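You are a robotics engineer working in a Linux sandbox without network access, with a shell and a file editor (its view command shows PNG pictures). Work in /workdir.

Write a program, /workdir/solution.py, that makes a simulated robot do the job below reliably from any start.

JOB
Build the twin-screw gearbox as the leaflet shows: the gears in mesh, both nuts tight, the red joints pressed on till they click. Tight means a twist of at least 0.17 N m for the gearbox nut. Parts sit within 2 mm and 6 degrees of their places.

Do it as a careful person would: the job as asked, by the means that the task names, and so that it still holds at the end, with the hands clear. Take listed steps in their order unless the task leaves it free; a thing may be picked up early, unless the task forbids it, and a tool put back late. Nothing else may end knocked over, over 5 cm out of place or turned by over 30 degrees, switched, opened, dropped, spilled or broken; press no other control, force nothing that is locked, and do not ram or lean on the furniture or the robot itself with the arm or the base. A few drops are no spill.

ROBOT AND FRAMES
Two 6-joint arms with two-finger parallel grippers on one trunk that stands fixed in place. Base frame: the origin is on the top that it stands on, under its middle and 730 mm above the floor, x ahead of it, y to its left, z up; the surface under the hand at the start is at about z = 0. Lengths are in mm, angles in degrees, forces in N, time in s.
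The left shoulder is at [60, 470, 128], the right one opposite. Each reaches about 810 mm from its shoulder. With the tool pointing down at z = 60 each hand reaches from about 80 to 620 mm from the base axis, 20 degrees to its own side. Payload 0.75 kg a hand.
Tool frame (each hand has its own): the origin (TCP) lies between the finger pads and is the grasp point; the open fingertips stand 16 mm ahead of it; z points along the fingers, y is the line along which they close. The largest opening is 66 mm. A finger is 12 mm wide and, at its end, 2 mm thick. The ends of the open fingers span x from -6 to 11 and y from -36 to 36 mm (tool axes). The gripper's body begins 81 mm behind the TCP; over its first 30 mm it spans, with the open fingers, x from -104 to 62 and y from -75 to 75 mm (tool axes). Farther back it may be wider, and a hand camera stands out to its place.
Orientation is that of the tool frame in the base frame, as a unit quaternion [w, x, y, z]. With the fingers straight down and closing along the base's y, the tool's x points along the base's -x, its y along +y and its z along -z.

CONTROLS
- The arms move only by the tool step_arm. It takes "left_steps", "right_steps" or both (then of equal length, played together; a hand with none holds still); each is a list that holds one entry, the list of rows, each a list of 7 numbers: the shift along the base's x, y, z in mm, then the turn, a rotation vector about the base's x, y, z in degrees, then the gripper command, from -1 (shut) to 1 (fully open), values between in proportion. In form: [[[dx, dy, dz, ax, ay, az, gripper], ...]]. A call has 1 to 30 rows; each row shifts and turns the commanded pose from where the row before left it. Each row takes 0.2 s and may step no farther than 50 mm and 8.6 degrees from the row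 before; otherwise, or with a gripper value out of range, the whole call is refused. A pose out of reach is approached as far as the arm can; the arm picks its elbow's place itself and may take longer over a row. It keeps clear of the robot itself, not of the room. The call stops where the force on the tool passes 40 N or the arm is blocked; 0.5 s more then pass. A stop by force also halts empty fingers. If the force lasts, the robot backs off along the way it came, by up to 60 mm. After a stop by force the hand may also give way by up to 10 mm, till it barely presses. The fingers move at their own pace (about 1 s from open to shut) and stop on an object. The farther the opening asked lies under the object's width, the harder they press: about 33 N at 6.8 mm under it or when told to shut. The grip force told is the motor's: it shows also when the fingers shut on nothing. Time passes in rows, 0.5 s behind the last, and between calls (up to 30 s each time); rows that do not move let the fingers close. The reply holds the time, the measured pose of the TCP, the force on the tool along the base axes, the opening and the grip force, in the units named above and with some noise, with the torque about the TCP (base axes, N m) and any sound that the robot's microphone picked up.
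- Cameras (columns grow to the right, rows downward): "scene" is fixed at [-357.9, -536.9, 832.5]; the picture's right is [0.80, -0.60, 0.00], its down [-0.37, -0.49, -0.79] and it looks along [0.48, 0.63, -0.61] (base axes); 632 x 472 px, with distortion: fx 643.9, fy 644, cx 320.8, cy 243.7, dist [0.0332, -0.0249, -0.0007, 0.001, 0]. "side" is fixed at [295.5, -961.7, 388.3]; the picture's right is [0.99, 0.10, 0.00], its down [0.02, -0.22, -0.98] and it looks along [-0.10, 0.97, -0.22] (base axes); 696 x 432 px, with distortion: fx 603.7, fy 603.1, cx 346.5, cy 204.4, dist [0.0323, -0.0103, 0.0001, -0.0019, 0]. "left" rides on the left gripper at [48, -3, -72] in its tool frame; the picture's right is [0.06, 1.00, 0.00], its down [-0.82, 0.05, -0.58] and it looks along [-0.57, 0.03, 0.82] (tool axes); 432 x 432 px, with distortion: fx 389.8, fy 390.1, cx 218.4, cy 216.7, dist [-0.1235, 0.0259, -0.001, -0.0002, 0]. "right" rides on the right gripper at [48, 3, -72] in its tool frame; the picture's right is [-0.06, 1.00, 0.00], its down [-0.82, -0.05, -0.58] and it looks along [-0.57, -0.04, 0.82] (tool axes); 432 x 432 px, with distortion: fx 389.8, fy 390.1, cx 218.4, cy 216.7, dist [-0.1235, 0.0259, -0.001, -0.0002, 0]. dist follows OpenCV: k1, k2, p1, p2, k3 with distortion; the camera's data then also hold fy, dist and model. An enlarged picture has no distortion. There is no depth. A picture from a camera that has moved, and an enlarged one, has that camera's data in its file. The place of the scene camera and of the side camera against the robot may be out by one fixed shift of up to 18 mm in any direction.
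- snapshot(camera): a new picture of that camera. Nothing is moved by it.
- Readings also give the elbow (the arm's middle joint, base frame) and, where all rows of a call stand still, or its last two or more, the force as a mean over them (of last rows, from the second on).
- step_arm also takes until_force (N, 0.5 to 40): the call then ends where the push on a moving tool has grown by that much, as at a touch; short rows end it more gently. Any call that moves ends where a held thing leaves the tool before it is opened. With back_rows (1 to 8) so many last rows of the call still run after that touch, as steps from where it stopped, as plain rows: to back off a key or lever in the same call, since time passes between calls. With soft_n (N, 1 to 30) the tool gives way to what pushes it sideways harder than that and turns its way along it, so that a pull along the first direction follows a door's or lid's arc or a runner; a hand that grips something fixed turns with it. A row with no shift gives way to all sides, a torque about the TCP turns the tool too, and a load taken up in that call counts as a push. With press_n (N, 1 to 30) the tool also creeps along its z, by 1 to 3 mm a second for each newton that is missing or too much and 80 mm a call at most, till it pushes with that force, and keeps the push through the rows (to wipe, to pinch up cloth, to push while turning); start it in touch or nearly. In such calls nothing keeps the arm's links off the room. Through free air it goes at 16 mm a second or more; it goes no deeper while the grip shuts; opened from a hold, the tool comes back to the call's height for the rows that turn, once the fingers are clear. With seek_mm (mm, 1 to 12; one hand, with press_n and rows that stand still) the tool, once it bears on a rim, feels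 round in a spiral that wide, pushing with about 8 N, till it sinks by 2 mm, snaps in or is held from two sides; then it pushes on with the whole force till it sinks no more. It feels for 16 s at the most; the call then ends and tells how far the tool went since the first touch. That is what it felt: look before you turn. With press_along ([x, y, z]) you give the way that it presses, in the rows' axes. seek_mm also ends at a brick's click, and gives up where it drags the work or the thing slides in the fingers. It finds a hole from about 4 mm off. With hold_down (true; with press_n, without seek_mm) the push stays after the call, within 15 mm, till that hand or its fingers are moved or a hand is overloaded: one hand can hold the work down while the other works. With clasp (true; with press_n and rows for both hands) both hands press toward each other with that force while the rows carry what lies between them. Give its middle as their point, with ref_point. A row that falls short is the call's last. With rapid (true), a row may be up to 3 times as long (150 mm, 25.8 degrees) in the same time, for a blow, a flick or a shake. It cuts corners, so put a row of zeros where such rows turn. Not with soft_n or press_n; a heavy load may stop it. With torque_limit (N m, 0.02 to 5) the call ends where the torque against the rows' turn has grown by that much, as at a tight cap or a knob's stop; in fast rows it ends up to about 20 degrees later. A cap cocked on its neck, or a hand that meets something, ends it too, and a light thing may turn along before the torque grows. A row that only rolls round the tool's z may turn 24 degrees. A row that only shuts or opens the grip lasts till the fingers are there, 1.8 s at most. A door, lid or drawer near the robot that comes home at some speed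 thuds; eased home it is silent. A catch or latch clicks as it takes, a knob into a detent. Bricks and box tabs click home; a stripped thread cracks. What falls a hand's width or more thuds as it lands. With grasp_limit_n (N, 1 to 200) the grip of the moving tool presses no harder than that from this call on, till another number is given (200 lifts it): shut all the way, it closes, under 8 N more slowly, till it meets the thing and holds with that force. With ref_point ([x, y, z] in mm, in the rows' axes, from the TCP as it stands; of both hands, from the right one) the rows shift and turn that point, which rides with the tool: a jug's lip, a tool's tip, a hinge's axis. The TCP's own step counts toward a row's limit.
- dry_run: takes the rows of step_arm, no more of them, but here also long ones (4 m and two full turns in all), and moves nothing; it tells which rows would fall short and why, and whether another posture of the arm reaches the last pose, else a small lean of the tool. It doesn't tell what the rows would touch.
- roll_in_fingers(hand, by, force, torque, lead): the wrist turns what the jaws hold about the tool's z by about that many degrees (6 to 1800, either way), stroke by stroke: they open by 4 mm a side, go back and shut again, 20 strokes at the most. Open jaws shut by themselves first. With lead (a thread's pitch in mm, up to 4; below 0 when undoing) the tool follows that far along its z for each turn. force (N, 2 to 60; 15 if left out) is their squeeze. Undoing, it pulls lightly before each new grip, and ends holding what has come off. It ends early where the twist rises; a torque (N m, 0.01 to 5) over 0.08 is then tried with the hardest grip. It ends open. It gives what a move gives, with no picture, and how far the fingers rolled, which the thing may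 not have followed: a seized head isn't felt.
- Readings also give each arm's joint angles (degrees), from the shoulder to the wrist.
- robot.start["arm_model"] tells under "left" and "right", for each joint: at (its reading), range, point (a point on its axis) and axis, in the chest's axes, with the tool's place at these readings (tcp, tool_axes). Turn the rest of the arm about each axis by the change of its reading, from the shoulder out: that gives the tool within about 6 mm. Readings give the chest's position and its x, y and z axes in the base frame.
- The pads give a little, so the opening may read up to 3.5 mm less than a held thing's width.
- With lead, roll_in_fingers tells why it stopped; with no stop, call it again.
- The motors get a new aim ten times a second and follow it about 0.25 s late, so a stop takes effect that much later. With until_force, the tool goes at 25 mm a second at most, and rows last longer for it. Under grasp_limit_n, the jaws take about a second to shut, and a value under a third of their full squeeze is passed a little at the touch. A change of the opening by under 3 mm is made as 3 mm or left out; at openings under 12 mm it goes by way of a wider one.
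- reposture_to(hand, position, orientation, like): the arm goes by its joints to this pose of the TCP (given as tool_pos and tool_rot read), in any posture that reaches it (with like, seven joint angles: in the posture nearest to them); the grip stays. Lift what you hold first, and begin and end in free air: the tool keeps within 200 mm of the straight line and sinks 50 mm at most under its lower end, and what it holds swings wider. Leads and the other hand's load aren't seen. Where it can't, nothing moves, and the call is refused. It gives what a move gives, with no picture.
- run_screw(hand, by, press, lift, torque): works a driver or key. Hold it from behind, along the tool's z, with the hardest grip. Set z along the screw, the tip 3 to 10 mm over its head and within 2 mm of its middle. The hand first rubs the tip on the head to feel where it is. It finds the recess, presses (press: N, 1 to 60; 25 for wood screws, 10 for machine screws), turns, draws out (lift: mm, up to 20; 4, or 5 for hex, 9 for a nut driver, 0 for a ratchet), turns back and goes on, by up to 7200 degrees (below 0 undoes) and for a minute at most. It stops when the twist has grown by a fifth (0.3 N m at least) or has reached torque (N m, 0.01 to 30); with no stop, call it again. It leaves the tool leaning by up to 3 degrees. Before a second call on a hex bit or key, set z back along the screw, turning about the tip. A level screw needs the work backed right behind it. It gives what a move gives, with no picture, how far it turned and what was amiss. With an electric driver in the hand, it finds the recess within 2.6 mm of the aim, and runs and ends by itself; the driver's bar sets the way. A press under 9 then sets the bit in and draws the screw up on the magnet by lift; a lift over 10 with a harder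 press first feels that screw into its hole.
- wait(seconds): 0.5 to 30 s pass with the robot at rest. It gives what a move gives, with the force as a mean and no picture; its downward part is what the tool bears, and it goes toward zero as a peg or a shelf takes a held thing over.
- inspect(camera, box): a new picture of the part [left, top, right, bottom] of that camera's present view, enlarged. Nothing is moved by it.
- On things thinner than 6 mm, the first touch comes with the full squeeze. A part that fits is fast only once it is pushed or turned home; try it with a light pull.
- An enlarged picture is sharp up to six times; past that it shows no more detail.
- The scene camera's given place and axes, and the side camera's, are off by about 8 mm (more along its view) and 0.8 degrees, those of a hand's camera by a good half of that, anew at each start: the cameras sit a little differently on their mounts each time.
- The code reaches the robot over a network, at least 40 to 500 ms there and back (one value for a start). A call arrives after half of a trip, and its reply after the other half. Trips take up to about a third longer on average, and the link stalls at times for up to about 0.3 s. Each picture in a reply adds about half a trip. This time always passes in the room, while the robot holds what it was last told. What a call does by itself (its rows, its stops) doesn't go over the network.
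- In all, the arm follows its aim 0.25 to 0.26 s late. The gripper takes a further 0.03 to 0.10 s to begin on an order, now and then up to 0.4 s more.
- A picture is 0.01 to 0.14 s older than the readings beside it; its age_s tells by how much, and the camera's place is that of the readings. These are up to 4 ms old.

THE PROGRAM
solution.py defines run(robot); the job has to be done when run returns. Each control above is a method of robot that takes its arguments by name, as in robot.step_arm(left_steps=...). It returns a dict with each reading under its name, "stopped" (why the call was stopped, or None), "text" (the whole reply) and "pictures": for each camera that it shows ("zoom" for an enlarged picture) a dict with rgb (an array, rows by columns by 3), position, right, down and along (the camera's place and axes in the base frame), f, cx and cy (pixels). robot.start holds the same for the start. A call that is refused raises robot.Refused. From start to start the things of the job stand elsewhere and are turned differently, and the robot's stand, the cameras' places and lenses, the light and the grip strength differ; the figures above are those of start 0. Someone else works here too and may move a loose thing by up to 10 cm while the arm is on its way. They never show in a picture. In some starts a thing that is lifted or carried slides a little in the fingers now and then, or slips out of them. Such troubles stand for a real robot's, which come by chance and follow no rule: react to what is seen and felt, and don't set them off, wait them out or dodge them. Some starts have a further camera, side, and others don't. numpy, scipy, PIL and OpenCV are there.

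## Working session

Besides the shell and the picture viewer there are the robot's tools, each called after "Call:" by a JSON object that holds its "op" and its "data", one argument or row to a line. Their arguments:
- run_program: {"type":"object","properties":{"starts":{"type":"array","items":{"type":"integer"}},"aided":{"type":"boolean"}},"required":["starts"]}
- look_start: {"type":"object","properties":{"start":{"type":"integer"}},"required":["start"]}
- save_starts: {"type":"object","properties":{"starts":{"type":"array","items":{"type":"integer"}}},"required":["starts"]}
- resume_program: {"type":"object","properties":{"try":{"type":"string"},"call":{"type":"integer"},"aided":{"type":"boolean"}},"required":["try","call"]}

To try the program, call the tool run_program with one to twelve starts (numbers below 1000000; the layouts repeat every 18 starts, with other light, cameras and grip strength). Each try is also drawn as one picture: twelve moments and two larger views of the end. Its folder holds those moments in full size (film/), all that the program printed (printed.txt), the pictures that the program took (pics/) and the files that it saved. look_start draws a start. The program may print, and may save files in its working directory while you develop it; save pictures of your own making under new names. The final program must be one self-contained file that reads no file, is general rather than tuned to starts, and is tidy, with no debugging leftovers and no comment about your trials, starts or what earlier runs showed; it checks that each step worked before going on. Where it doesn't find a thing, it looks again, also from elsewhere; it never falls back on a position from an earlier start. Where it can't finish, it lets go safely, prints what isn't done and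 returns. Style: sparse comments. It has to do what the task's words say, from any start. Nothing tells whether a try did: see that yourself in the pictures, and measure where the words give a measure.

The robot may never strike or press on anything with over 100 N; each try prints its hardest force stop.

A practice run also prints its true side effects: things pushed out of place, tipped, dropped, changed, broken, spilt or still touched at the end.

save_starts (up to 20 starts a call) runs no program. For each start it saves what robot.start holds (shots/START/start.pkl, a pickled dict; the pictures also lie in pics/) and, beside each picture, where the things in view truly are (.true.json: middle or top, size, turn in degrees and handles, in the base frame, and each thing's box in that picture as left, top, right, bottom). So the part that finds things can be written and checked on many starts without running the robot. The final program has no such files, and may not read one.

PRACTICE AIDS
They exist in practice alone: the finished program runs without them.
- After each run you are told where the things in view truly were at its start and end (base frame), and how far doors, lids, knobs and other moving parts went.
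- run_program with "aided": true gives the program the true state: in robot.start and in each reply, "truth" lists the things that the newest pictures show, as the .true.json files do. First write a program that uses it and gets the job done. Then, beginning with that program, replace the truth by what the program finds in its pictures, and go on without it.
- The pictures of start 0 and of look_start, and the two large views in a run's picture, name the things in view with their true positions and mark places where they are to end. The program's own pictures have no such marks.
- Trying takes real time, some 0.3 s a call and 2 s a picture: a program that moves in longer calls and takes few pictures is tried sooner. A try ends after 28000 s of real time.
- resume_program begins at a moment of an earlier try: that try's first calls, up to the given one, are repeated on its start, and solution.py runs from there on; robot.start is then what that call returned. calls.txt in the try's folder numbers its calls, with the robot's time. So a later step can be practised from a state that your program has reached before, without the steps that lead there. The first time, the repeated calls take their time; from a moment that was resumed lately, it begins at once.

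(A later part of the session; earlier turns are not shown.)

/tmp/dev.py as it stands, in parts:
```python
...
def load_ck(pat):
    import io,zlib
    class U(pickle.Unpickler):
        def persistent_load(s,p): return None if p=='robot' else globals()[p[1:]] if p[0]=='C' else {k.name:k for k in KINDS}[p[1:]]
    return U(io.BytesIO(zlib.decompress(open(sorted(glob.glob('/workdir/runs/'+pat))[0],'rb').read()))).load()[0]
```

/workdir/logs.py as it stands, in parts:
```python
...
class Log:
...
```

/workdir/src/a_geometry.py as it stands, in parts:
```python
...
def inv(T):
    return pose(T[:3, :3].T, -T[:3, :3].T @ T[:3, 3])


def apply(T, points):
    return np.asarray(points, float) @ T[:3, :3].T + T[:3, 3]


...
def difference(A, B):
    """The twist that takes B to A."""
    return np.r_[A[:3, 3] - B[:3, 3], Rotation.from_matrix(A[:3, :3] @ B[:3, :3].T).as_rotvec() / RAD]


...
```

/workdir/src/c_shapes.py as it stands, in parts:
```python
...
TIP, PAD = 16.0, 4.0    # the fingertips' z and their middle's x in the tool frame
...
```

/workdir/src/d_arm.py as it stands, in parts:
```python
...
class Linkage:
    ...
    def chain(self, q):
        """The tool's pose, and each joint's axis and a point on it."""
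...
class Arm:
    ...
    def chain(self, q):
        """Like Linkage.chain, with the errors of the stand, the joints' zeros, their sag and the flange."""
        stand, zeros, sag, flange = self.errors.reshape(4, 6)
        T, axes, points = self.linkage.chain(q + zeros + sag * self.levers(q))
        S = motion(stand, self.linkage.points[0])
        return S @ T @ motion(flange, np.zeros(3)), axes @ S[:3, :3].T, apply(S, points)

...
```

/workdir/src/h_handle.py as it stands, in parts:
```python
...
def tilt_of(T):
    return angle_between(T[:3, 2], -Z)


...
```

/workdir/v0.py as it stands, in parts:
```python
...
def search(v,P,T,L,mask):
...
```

```bash
cd /workdir && for r in 17 7; do echo == $r; grep -B9 'not home' runs/025_start$r/say.txt | grep -v ' base ' | cut -c1-150; done; grep -h ' press ' runs/025_start1[45]/say.txt
```

```text
== 17
[729]   measured 5.0 0.63 [-0.16 -0.1   6.11  1.38 -0.98 -0.  ]
[733]   measured 5.0 0.72 [-0.12 -0.1   6.27  1.09 -1.3  -0.  ]
[739]   press 10 [ 4.36  2.35  5.3  -0.3  -0.65  0.61] [ 5.1 -4.  18.9]
[740]   press 18 [ 4.78  2.76  5.1  -0.3  -0.65  0.71] [ 0.2  2.8 20. ]
[741]   press 26 [ 4.85  4.26  4.78 -0.2  -0.59  0.76] [-4.4  8.4 23.3]
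[745]   measured 0 0.71 [-0.16 -0.04  5.47 -1.26  0.91  0.  ]
[745] FAILED the joint is not home
[749]   measured 5.0 0.66 [-0.22 -0.06  5.8  -1.27  1.58 -0.  ]
[752]   measured 5.0 0.64 [-0.2  -0.06  5.69 -1.27  1.37 -0.  ]
[756]   press 10 [-1.94 -1.56  5.63 -0.86 -0.55 -0.41] [ 2.1 -5.7 16.4]
[757]   press 18 [-2.35 -1.47  5.51 -0.74 -0.55 -0.51] [ 1.7 -5.  22. ]
[758]   press 26 [-2.86 -1.17  5.19 -0.61 -0.54 -0.62] [-0.6 -2.6 27.9]
[762]   measured 0 0.66 [ 0.15 -0.13  4.74 -0.11 -0.82 -0.  ]
[762] FAILED the joint is not home
[766]   measured 5.0 0.69 [ 0.07 -0.13  5.38  0.18 -1.53  0.  ]
[769]   measured 5.0 0.67 [ 0.23 -0.19  5.5   0.08 -1.47  0.  ]
[772]   press 10 [-1.52 -1.13  5.81 -0.52 -0.38 -0.05] [ 3.4 -6.4 17.3]
[773]   press 18 [-1.83 -1.24  5.6  -0.52 -0.38 -0.05] [-2.3  2.8 18.4]
[774]   press 26 [-2.57 -1.86  5.42 -0.52 -0.49 -0.05] [-1.1  0.8 26.5]
[778]   measured 0 0.68 [ 0.37 -0.09  5.25  0.38 -1.2   0.  ]
[778] FAILED the joint is not home
[782]   measured 5.0 0.63 [ 0.2   0.1   5.05  0.32 -1.09  0.  ]
[785]   measured 5.0 0.63 [ 0.2   0.11  5.04  0.36 -1.12  0.  ]
[789]   press 10 [ 2.04  2.3   4.64 -0.25 -0.3   0.22] [ 5.6 -5.7 16.8]
[790]   press 18 [ 2.75  3.57  4.51 -0.21 -0.15  0.21] [-3.6  7.1 15.7]
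[791]   press 26 [ 3.8   3.41  4.19 -0.43 -0.42  0.33] [ 4.9 -4.1 29.6]
[795]   measured 0 0.62 [-0.05 -0.13  4.32 -0.23 -0.04  0.  ]
[795] FAILED the joint is not home
== 7
[687]   measured 5.0 0.8 [-0.19 -0.21  5.52  0.28 -0.38 -0.  ]
[690]   measured 5.0 0.78 [ 0.28 -0.25  5.19  0.45  0.17  0.  ]
[694]   press 10 [ 2.7   0.8   4.86 -0.65 -0.21  0.53] [-0.1  0.4 14.7]
[695]   press 18 [ 3.05  1.96  4.45 -0.54 -0.14  0.62] [ 3.8 -3.9 23.6]
[696]   press 26 [ 3.79  2.28  4.14 -0.76 -0.    0.79] [ 6.4 -5.9 32. ]
[700]   measured 0 0.79 [-0.01 -0.34  4.82 -0.49  1.22 -0.  ]
[700] FAILED the joint is not home
[706]   measured 5.0 0.71 [ 0.07 -0.36  4.83 -0.57  1.22 -0.  ]
[709]   measured 5.0 0.75 [-0.03 -0.33  5.17 -0.66  1.26  0.  ]
[713]   press 10 [-3.69 -1.97  4.92 -0.83 -0.21 -0.25] [ 1.6 -6.8 18.3]
[714]   press 18 [-4.22 -1.85  4.7  -0.81 -0.33 -0.47] [-1.4 -1.4 21.4]
[715]   press 26 [-4.82 -1.87  4.52 -0.82 -0.21 -0.35] [-0.8 -3.2 29.7]
[719]   measured 0 0.75 [ 0.26 -0.15  4.8   0.31 -0.57 -0.  ]
[719] FAILED the joint is not home
[724]   measured 5.0 0.69 [ 0.48 -0.2   4.53  0.46 -0.52  0.  ]
[727]   measured 5.0 0.8 [ 0.34 -0.18  4.57  0.51 -0.77  0.  ]
[732]   press 10 [-1.96 -1.82  4.58 -0.25 -0.11 -0.22] [ 1.1 -3.1 17.4]
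[733]   press 18 [-2.88 -0.84  3.97 -0.14  0.01 -0.2 ] [ 1.  -5.2 24.9]
[734]   press 26 [-3.39 -1.16  3.68 -0.12  0.   -0.53] [-2.   1.3 28. ]
[738]   measured 0 0.79 [ 0.5  -0.18  4.45  0.01 -0.54  0.  ]
[738] FAILED the joint is not home
[711]   press 10 [ 0.39  0.47 -0.43  0.08 -0.11  0.29] [ 3. -5. 15.]
[748]   press 10 [-0.45  0.07 -0.43 -0.01 -0.05 -0.3 ] [ 2.6 -3.2 16.1]
[649]   press 10 [-1.17 -0.06  0.04 -0.03  0.17  0.06] [ 5.7 -8.  17.3]
[718]   press 10 [-0.35  0.29  0.08 -0.04 -0.06 -0.08] [ 3.6 -4.8 15.3]
```

```bash
cd /workdir && cat > /tmp/t_p.py <<'EOF'
import sys; sys.path.insert(0,'/workdir')
from logs import *
for run,calls in (('025_start17',(736,742)),('025_start17',(754,759)),('025_start7',(691,697)),('025_start14',(708,712)),('025_start15',(646,650))):
    L=Log(run);B=load_ck(run+'/ck_14*');print(run)
    for m in L.moves:
        if calls[0]<=m['call']<=calls[1]:
            a=getattr(B,m['arm']);T=a.chain(m['q'])[0]
            print(m['call'],m['arm'][0],m['who'][:18],'tilt %.0f'%tilt_of(T),'q',m['q'],'dq',m['q']-m['q0'],'cmd-bearing',m['commands'][-1]-m['bearing'],'dT',difference(T,a.chain(m['q0'])[0])[:3],m['force'])
EOF
python3 /tmp/t_p.py; python3 logs.py 025_start17 729 762 4 0.8
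```

```text
025_start17
736 l follow<move_to tilt 10 q [ 52.35  35.88  46.87  10.55  96.84 115.34] dq [ 0.08  0.36 -1.39 -0.08  0.88  0.24] cmd-bearing [ 0.31  0.43  0.16 -0.03 -0.34  0.08] dT [ 0.33 -1.15  3.94] [-6.4  9.1 -4.2]
737 l follow<move_to tilt 10 q [ 52.67  35.76  47.41  10.66  96.3  115.33] dq [ 0.32 -0.12  0.54  0.12 -0.55 -0.01] cmd-bearing [-0.01 -0.65  0.22  0.05 -0.01 -0.15] dT [-2.64 -2.12 -1.6 ] [ 6.8 -7.8  2.4]
738 l follow<move_to tilt 10 q [ 52.44  35.69  47.62  10.68  96.06 115.22] dq [-0.23 -0.06  0.21  0.01 -0.23 -0.11] cmd-bearing [-0.04 -0.59 -0.59 -0.16  0.44 -0.05] dT [ 1.85  1.04 -0.47] [ 3.3 -4.  -2.1]
739 l press_to tilt 10 q [ 52.18  34.83  49.82  10.25  94.14 115.13] dq [-0.27 -0.87  2.2  -0.42 -1.92 -0.09] cmd-bearing [ 0.37  1.98  0.99  0.09  0.09 -0.21] dT [ 3.04  2.5  -3.63] [ 5.1 -4.  18.9]
740 l press_to tilt 10 q [ 52.12  34.79  49.91  10.25  94.08 115.16] dq [-0.06 -0.03  0.1  -0.01 -0.06  0.03] cmd-bearing [ 0.43  2.69  1.4  -0.03  0.16 -0.24] dT [ 0.41  0.41 -0.2 ] [ 0.2  2.8 20. ]
741 l press_to tilt 10 q [ 52.02  34.59  50.33  10.24  94.   115.09] dq [-0.1  -0.21  0.41 -0.   -0.08 -0.07] cmd-bearing [ 0.53  3.56  1.49 -0.16  0.24 -0.17] dT [ 0.13  1.42 -0.32] [-4.4  8.4 23.3]
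742 l relax tilt 10 q [ 52.06  34.45  50.41  10.27  93.82 115.12] dq [ 0.04 -0.13  0.08  0.02 -0.19  0.03] cmd-bearing [-0.04  0.13 -0.08 -0.02  0.19 -0.03] dT [-0.21 -0.51  0.85] [-0.3 -1.2  1. ]
025_start17
754 l follow<move_to tilt 10 q [59.99 35.89 46.83 -7.64 95.87 61.02] dq [ 0.34 -0.75  4.25 -0.01 -3.09  0.31] cmd-bearing [ 0.01 -0.92  0.85 -0.25 -0.59  0.23] dT [ -3.04  -0.65 -15.2 ] [  7.9 -13.3   2.4]
755 l follow<move_to tilt 10 q [59.7  35.81 46.95 -7.63 95.82 61.09] dq [-0.29 -0.08  0.11  0.   -0.05  0.06] cmd-bearing [ 0.04 -0.85  0.73 -0.25 -0.53  0.16] dT [2.16 1.63 0.12] [  7.3 -13.5   3.2]
756 l press_to tilt 11 q [60.15 34.16 50.68 -7.81 92.49 61.42] dq [ 0.45 -1.66  3.74 -0.18 -3.33  0.34] cmd-bearing [-0.28  2.53  0.03  0.22  0.86  0.01] dT [-3.24 -1.5  -3.93] [ 2.1 -5.7 16.4]
757 l press_to tilt 11 q [60.21 34.19 50.65 -7.87 92.6  61.36] dq [ 0.06  0.03 -0.04 -0.06  0.1  -0.07] cmd-bearing [-0.34  3.17  0.58  0.35  0.77  0.08] dT [-0.41 -0.01 -0.12] [ 1.7 -5.  22. ]
758 l press_to tilt 11 q [60.26 34.15 50.77 -7.93 92.61 61.3 ] dq [ 0.06 -0.04  0.12 -0.06  0.01 -0.06] cmd-bearing [-0.39  3.88  0.96  0.49  0.76  0.13] dT [-0.51  0.19 -0.32] [-0.6 -2.6 27.9]
759 l relax tilt 11 q [60.2  33.56 51.71 -7.9  92.   61.19] dq [-0.07 -0.6   0.94  0.02 -0.61 -0.12] cmd-bearing [ 0.07  0.59 -0.94 -0.02  0.61  0.12] dT [-0.1   1.29  0.57] [  7.  -10.9   2.9]
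025_start7
692 l follow<move_to tilt 10 q [ 55.19  34.48  50.2    5.59  92.88 117.77] dq [ 0.35 -1.87  6.01 -0.14 -4.22 -0.91] cmd-bearing [ 0.07 -0.74  0.52 -0.12 -0.67 -0.01] dT [ -4.48   1.32 -14.19] [ 10.2 -14.4   2.9]
693 l follow<move_to tilt 10 q [ 55.17  34.34  50.28   5.4   92.23 117.96] dq [-0.02 -0.14  0.08 -0.2  -0.65  0.19] cmd-bearing [-0.17 -0.59  0.43  0.08 -0.01  0.03] dT [ 1.81 -1.08  0.91] [  8.7 -11.5   1.7]
694 l press_to tilt 10 q [ 54.75  33.63  52.54   5.78  90.27 117.71] dq [-0.42 -0.71  2.26  0.39 -1.96 -0.26] cmd-bearing [ 0.38  1.96  0.94 -0.39  0.24 -0.14] dT [ 1.91  1.73 -5.08] [-0.1  0.4 14.7]
695 l press_to tilt 10 q [ 54.65  33.55  52.76   5.78  90.26 117.7 ] dq [-0.1  -0.09  0.22 -0.01 -0.01 -0.01] cmd-bearing [ 0.48  2.72  1.24 -0.45  0.27 -0.13] dT [ 0.41  1.08 -0.41] [ 3.8 -3.9 23.6]
696 l press_to tilt 11 q [ 54.46  33.45  53.02   6.02  90.01 117.65] dq [-0.19 -0.1   0.26  0.24 -0.25 -0.05] cmd-bearing [ 0.67  3.49  1.5  -0.77  0.55 -0.08] dT [ 0.84  0.49 -0.34] [ 6.4 -5.9 32. ]
697 l relax tilt 11 q [ 54.42  33.41  52.96   6.37  90.14 117.54] dq [-0.03 -0.04 -0.06  0.35  0.13 -0.11] cmd-bearing [ 0.03  0.04  0.06 -0.35 -0.13  0.11] dT [-0.89 -0.3   0.87] [ 1.2 -1.2 -0.2]
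025_start14
708 l follow<move_to tilt 0 q [ 57.91  37.53  43.64   1.11  98.05 118.13] dq [ 0.44 -0.94  1.28 -0.34 -0.72  0.73] cmd-bearing [-0.08 -0.17 -0.46  0.14  0.44 -0.22] dT [-3.39 -0.09  2.  ] [ 4.6 -7.   0.9]
709 l follow<move_to tilt 0 q [ 57.81  37.54  42.93   1.48  98.54 117.74] dq [-0.11  0.01 -0.71  0.36  0.49 -0.4 ] cmd-bearing [-0.23  1.02 -0.34 -0.02  0.16 -0.07] dT [-0.1  -0.32  3.57] [-5.2  6.5 -2.5]
710 l follow<move_to tilt 0 q [ 57.61  38.13  42.57   1.34  98.87 117.68] dq [-0.2   0.59 -0.35 -0.14  0.34 -0.06] cmd-bearing [-0.03  0.44  0.01 -0.09 -0.17  0.24] dT [ 2.1   1.   -3.56] [-6.3 10.8 -3.1]
711 l press_to tilt 0 q [ 57.71  37.48  45.6    1.22  96.37 118.06] dq [ 0.1  -0.65  3.03 -0.12 -2.5   0.38] cmd-bearing [-0.    1.51  0.74  0.08  0.14 -0.27] dT [-0.5  -0.1  -9.71] [ 3. -5. 15.]
712 l relax tilt 0 q [ 57.73  37.39  45.68   1.12  96.04 118.07] dq [ 0.02 -0.08  0.07 -0.1  -0.34  0.01] cmd-bearing [-0.02  0.08 -0.07  0.1   0.34 -0.01] dT [ 0.6 -0.7  0.4] [ 1.5 -3.2  3.4]
025_start15
647 l follow<move_to tilt 0 q [ 56.7   37.93  42.45   3.01  99.04 114.27] dq [-0.53  0.45  2.08 -0.55 -1.51 -0.33] cmd-bearing [ 0.13  0.8   0.16  0.05  0.01 -0.02] dT [  6.04   3.14 -14.85] [ 0.  -0.6  3.5]
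648 l follow<move_to tilt 0 q [ 56.9   38.45  41.85   3.21  99.47 114.37] dq [ 0.2   0.52 -0.59  0.2   0.43  0.1 ] cmd-bearing [ 0.18  0.28  0.16  0.04 -0.2   0.12] dT [-1.91 -1.8  -1.73] [-7.4 12.2 -3.4]
649 l press_to tilt 0 q [ 57.    37.49  45.46   3.31  96.71 114.48] dq [ 0.09 -0.96  3.61  0.1  -2.76  0.11] cmd-bearing [-0.04  1.55  0.76 -0.27  0.03 -0.12] dT [-1.52  0.19 -9.83] [ 5.7 -8.  17.3]
650 l relax tilt 0 q [ 57.01  37.33  45.7    3.33  96.41 114.33] dq [ 0.01 -0.16  0.23  0.02 -0.29 -0.15] cmd-bearing [-0.01  0.16 -0.23 -0.02  0.29  0.15] dT [ 0.   -0.3   0.29] [ 4.9 -7.   4.3]
```

View /tmp/m.png

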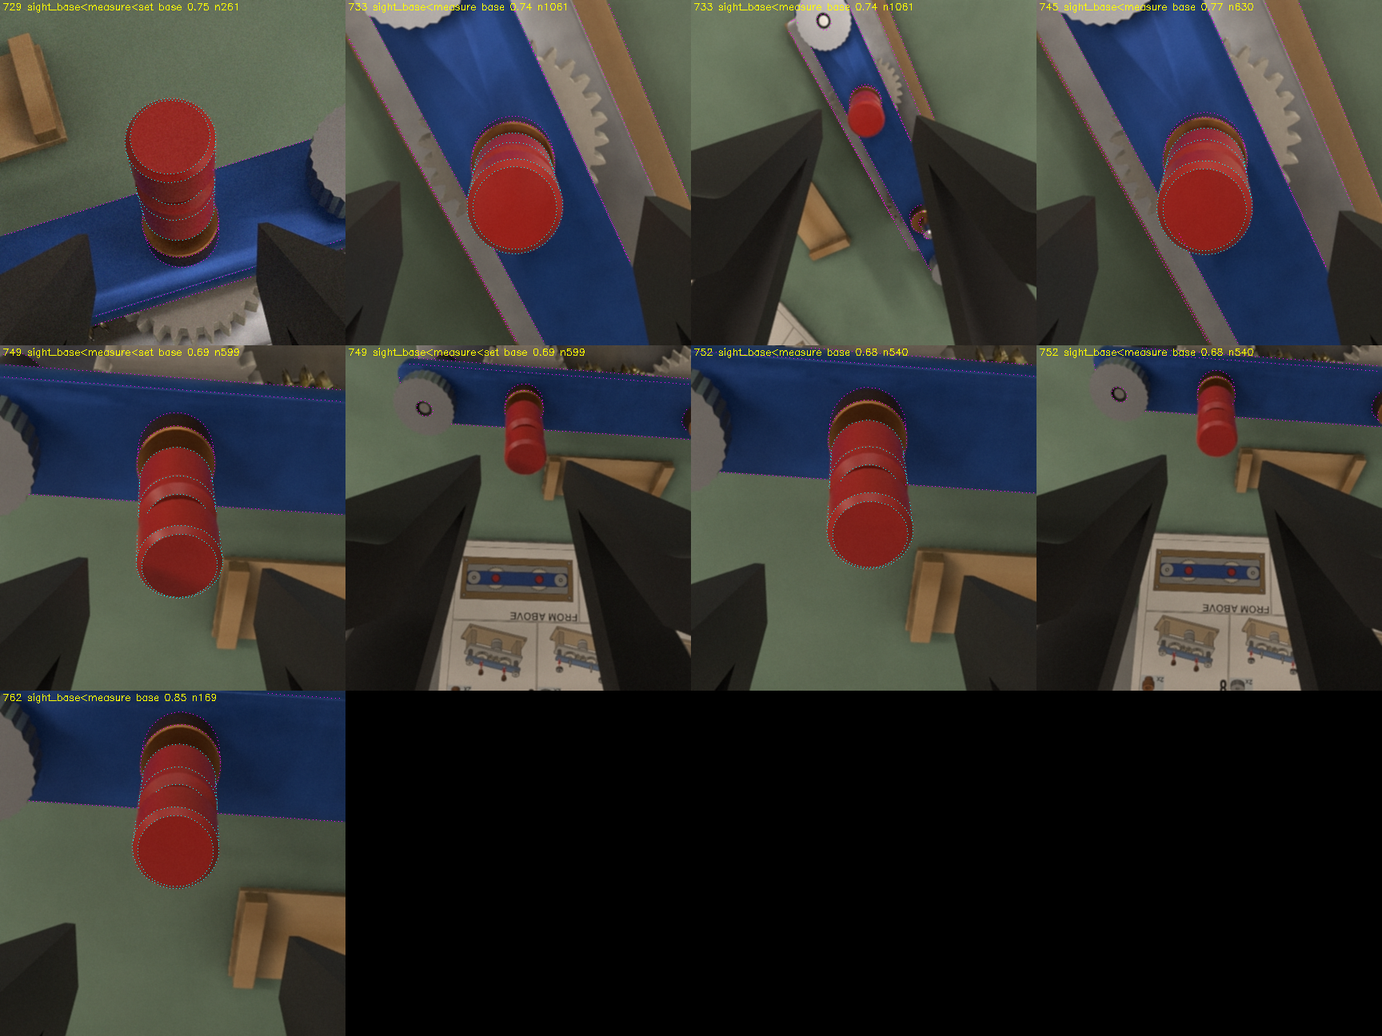

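```bash
cd /workdir && cat > /tmp/t_p.py <<'EOF'
import sys; sys.path.insert(0,'/workdir')
from logs import *
run,lo,hi=sys.argv[1],int(sys.argv[2]),int(sys.argv[3])
L=Log(run);B=load_ck(run+'/'+sys.argv[4]);print(run)
for m in L.moves:
    if lo<=m['call']<=hi:
        a=getattr(B,m['arm']);T=a.chain(m['q'])[0]
        print(m['call'],m['arm'][0],m['who'][:18],'tilt %.0f'%tilt_of(T),'q',m['q'],'cmd-bearing',m['commands'][-1]-m['bearing'],'tip',apply(inv(B.scene.base)@T,(0,0,TIP)),m['force'])
import re
for c,n,o,t in L.d['texts']:
    if lo<=c<=hi and n=='step_arm': print(c,o,[x.strip() for x in t.split('\n') if x.startswith(sys.argv[5]) and re.search('pos|force|torque|width',x)])
print(getattr(B,sys.argv[5]).errors.reshape(4,6))
EOF
python3 /tmp/t_p.py 025_start6 326 338 'ck_09.5*' right | cut -c1-330; python3 logs.py 025_start6 313 344 4 0.8
```

```text
025_start6
326 r follow<grip<run_do tilt 1 q [  58.33   34.29   55.15    2.14   86.59 -154.79] cmd-bearing [-0.16  0.31 -1.18  0.38  1.14 -0.33] tip [  0.77 -84.82 130.4 ] [4.3 5.1 1. ]
327 r follow<move_to<gri tilt 0 q [  58.38   34.28   56.88    2.63   85.06 -154.93] cmd-bearing [ 0.13  0.83 -0.05  0.06  0.1   0.33] tip [ -1.58 -84.3  121.38] [ 6.8 10.5  1.7]
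330 r roll<run_down tilt 1 q [ 58.17  33.93  56.34   3.42  85.   154.31] cmd-bearing [ 0.34  0.96  1.37 -0.7  -0.59  0.71] tip [ -0.69 -81.86 127.41] [ 6.4 10.2  9.9]
331 r relax<release<run_ tilt 2 q [ 58.15  33.81  55.84   3.66  85.57 153.83] cmd-bearing [ 0.02  0.12  0.51 -0.24 -0.58  0.48] tip [ -1.43 -81.73 131.15] [-3.3 -5.  -4.8]
334 r follow<grip<run_do tilt 1 q [  58.24   33.94   56.01    3.83   85.21 -155.02] cmd-bearing [-0.14 -0.01  0.09  0.19  0.24 -0.1 ] tip [ -2.89 -80.3  129.12] [ 3.   6.9 -0.9]
335 r follow<move_to<gri tilt 1 q [  58.2    33.92   56.38    3.01   85.14 -155.  ] cmd-bearing [ 0.32  1.2   0.61 -0.52 -0.14  0.27] tip [ -0.51 -83.06 127.32] [1.8 4.2 0.5]
336 r follow<move_to<gri tilt 1 q [  58.27   34.     56.77    2.49   85.12 -154.92] cmd-bearing [ 0.25  1.12  0.22  0.   -0.12  0.19] tip [ -0.12 -84.93 124.51] [0.  0.1 1.8]
337 r follow<move_to<gri tilt 0 q [  58.44   34.54   56.61    2.61   85.22 -154.87] cmd-bearing [ 0.07  0.57 -0.22  0.08 -0.23  0.14] tip [ -1.79 -83.74 120.42] [ -7.3 -10.7  -3.9]
326 {} ['right_tool_pos: [332.9, -13.3, 146.2]', 'right_contact_force: [4.3, 5.1, 1.0]', 'right_mean force: [4.19, 7.43, 0.75]', 'right_ft_torque: [-0.03, -0.06, -0.03]', 'right_gripper_width: 35.4', 'right_finger_force: 0.1']
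327 {} ['right_tool_pos: [330.7, -12.8, 137.2]', 'right_contact_force: [6.8, 10.5, 1.7]', 'right_mean force: [7.07, 11.07, 2.64]', 'right_ft_torque: [-0.24, 0.06, 0.03]', 'right_gripper_width: 35.4', 'right_finger_force: 0.1']
328 {} ['right_tool_pos: [330.7, -13.5, 137.2]', 'right_contact_force: [0.2, 0.5, 0.4]', 'right_mean force: [3.22, 4.82, 1.02]', 'right_ft_torque: [0.18, -0.1, 0.0]', 'right_gripper_width: 23.1', 'right_finger_force: 32.9']
329 {'torque_limit': 0.15} ['right_tool_pos: [328.1, -12.1, 143.1]', 'right_contact_force: [-7.9, -11.5, -1.5]', 'right_ft_torque: [0.05, -0.13, -0.01]', 'right_gripper_width: 23.1', 'right_finger_force: 33.2']
330 {'torque_limit': 0.15} ['right_tool_pos: [331.2, -10.6, 143.6]', 'right_contact_force: [6.4, 10.2, 9.9]', 'right_mean force: [6.13, 9.19, 9.58]', 'right_ft_torque: [-0.2, 0.19, -0.04]', 'right_gripper_width: 23.1', 'right_finger_force: 32.8']
331 {} ['right_tool_pos: [330.5, -10.5, 147.4]', 'right_contact_force: [-3.3, -5.0, -4.8]', 'right_mean force: [-2.42, -3.62, -3.5]', 'right_ft_torque: [0.07, -0.14, 0.02]', 'right_gripper_width: 23.1', 'right_finger_force: 33.6']
332 {} ['right_tool_pos: [330.7, -10.4, 148.3]', 'right_contact_force: [-3.1, -4.4, -4.2]', 'right_mean force: [-3.31, -4.84, -4.14]', 'right_ft_torque: [0.1, -0.16, 0.01]', 'right_gripper_width: 36.0', 'right_finger_force: 0.0']
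333 {} ['right_tool_pos: [330.4, -9.6, 156.0]', 'right_contact_force: [3.0, 3.8, 1.3]', 'right_ft_torque: [-0.03, 0.09, 0.0]', 'right_gripper_width: 36.0', 'right_finger_force: 0.1']
334 {} ['right_tool_pos: [329.6, -9.2, 145.4]', 'right_contact_force: [3.0, 6.9, -0.9]', 'right_mean force: [5.67, 9.8, 0.4]', 'right_ft_torque: [-0.02, -0.04, 0.01]', 'right_gripper_width: 36.0', 'right_finger_force: 0.1']
335 {} ['right_tool_pos: [331.8, -11.8, 143.4]', 'right_contact_force: [1.8, 4.2, 0.5]', 'right_mean force: [2.87, 5.46, 2.06]', 'right_ft_torque: [0.16, 0.01, -0.02]', 'right_gripper_width: 36.0', 'right_finger_force: 0.0']
336 {} ['right_tool_pos: [332.1, -13.5, 140.4]', 'right_contact_force: [0.0, 0.1, 1.8]', 'right_mean force: [1.17, 1.71, 3.2]', 'right_ft_torque: [0.07, 0.07, -0.02]', 'right_gripper_width: 36.0', 'right_finger_force: 0.0']
337 {} ['right_tool_pos: [330.5, -12.2, 136.2]', 'right_contact_force: [-7.3, -10.7, -3.9]', 'right_mean force: [-6.69, -11.19, -3.36]', 'right_ft_torque: [0.09, -0.16, -0.03]', 'right_gripper_width: 36.0', 'right_finger_force: 0.0']
338 {} ['right_tool_pos: [328.7, -10.1, 136.5]', 'right_contact_force: [-4.9, -6.1, 0.7]', 'right_mean force: [-4.41, -6.75, -0.12]', 'right_ft_torque: [0.15, -0.12, -0.05]', 'right_gripper_width: 13.6', 'right_finger_force: 33.5']
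[[ 5.87  1.65  0.31 -0.03  0.13  0.07]
 [ 0.02 -0.07 -0.23 -2.68  3.98  2.68]
 [ 0.   -0.01 -0.1  -0.84 -0.36 -0.  ]
 [-0.64  0.19 -0.11 -0.21  0.3   0.05]]
```

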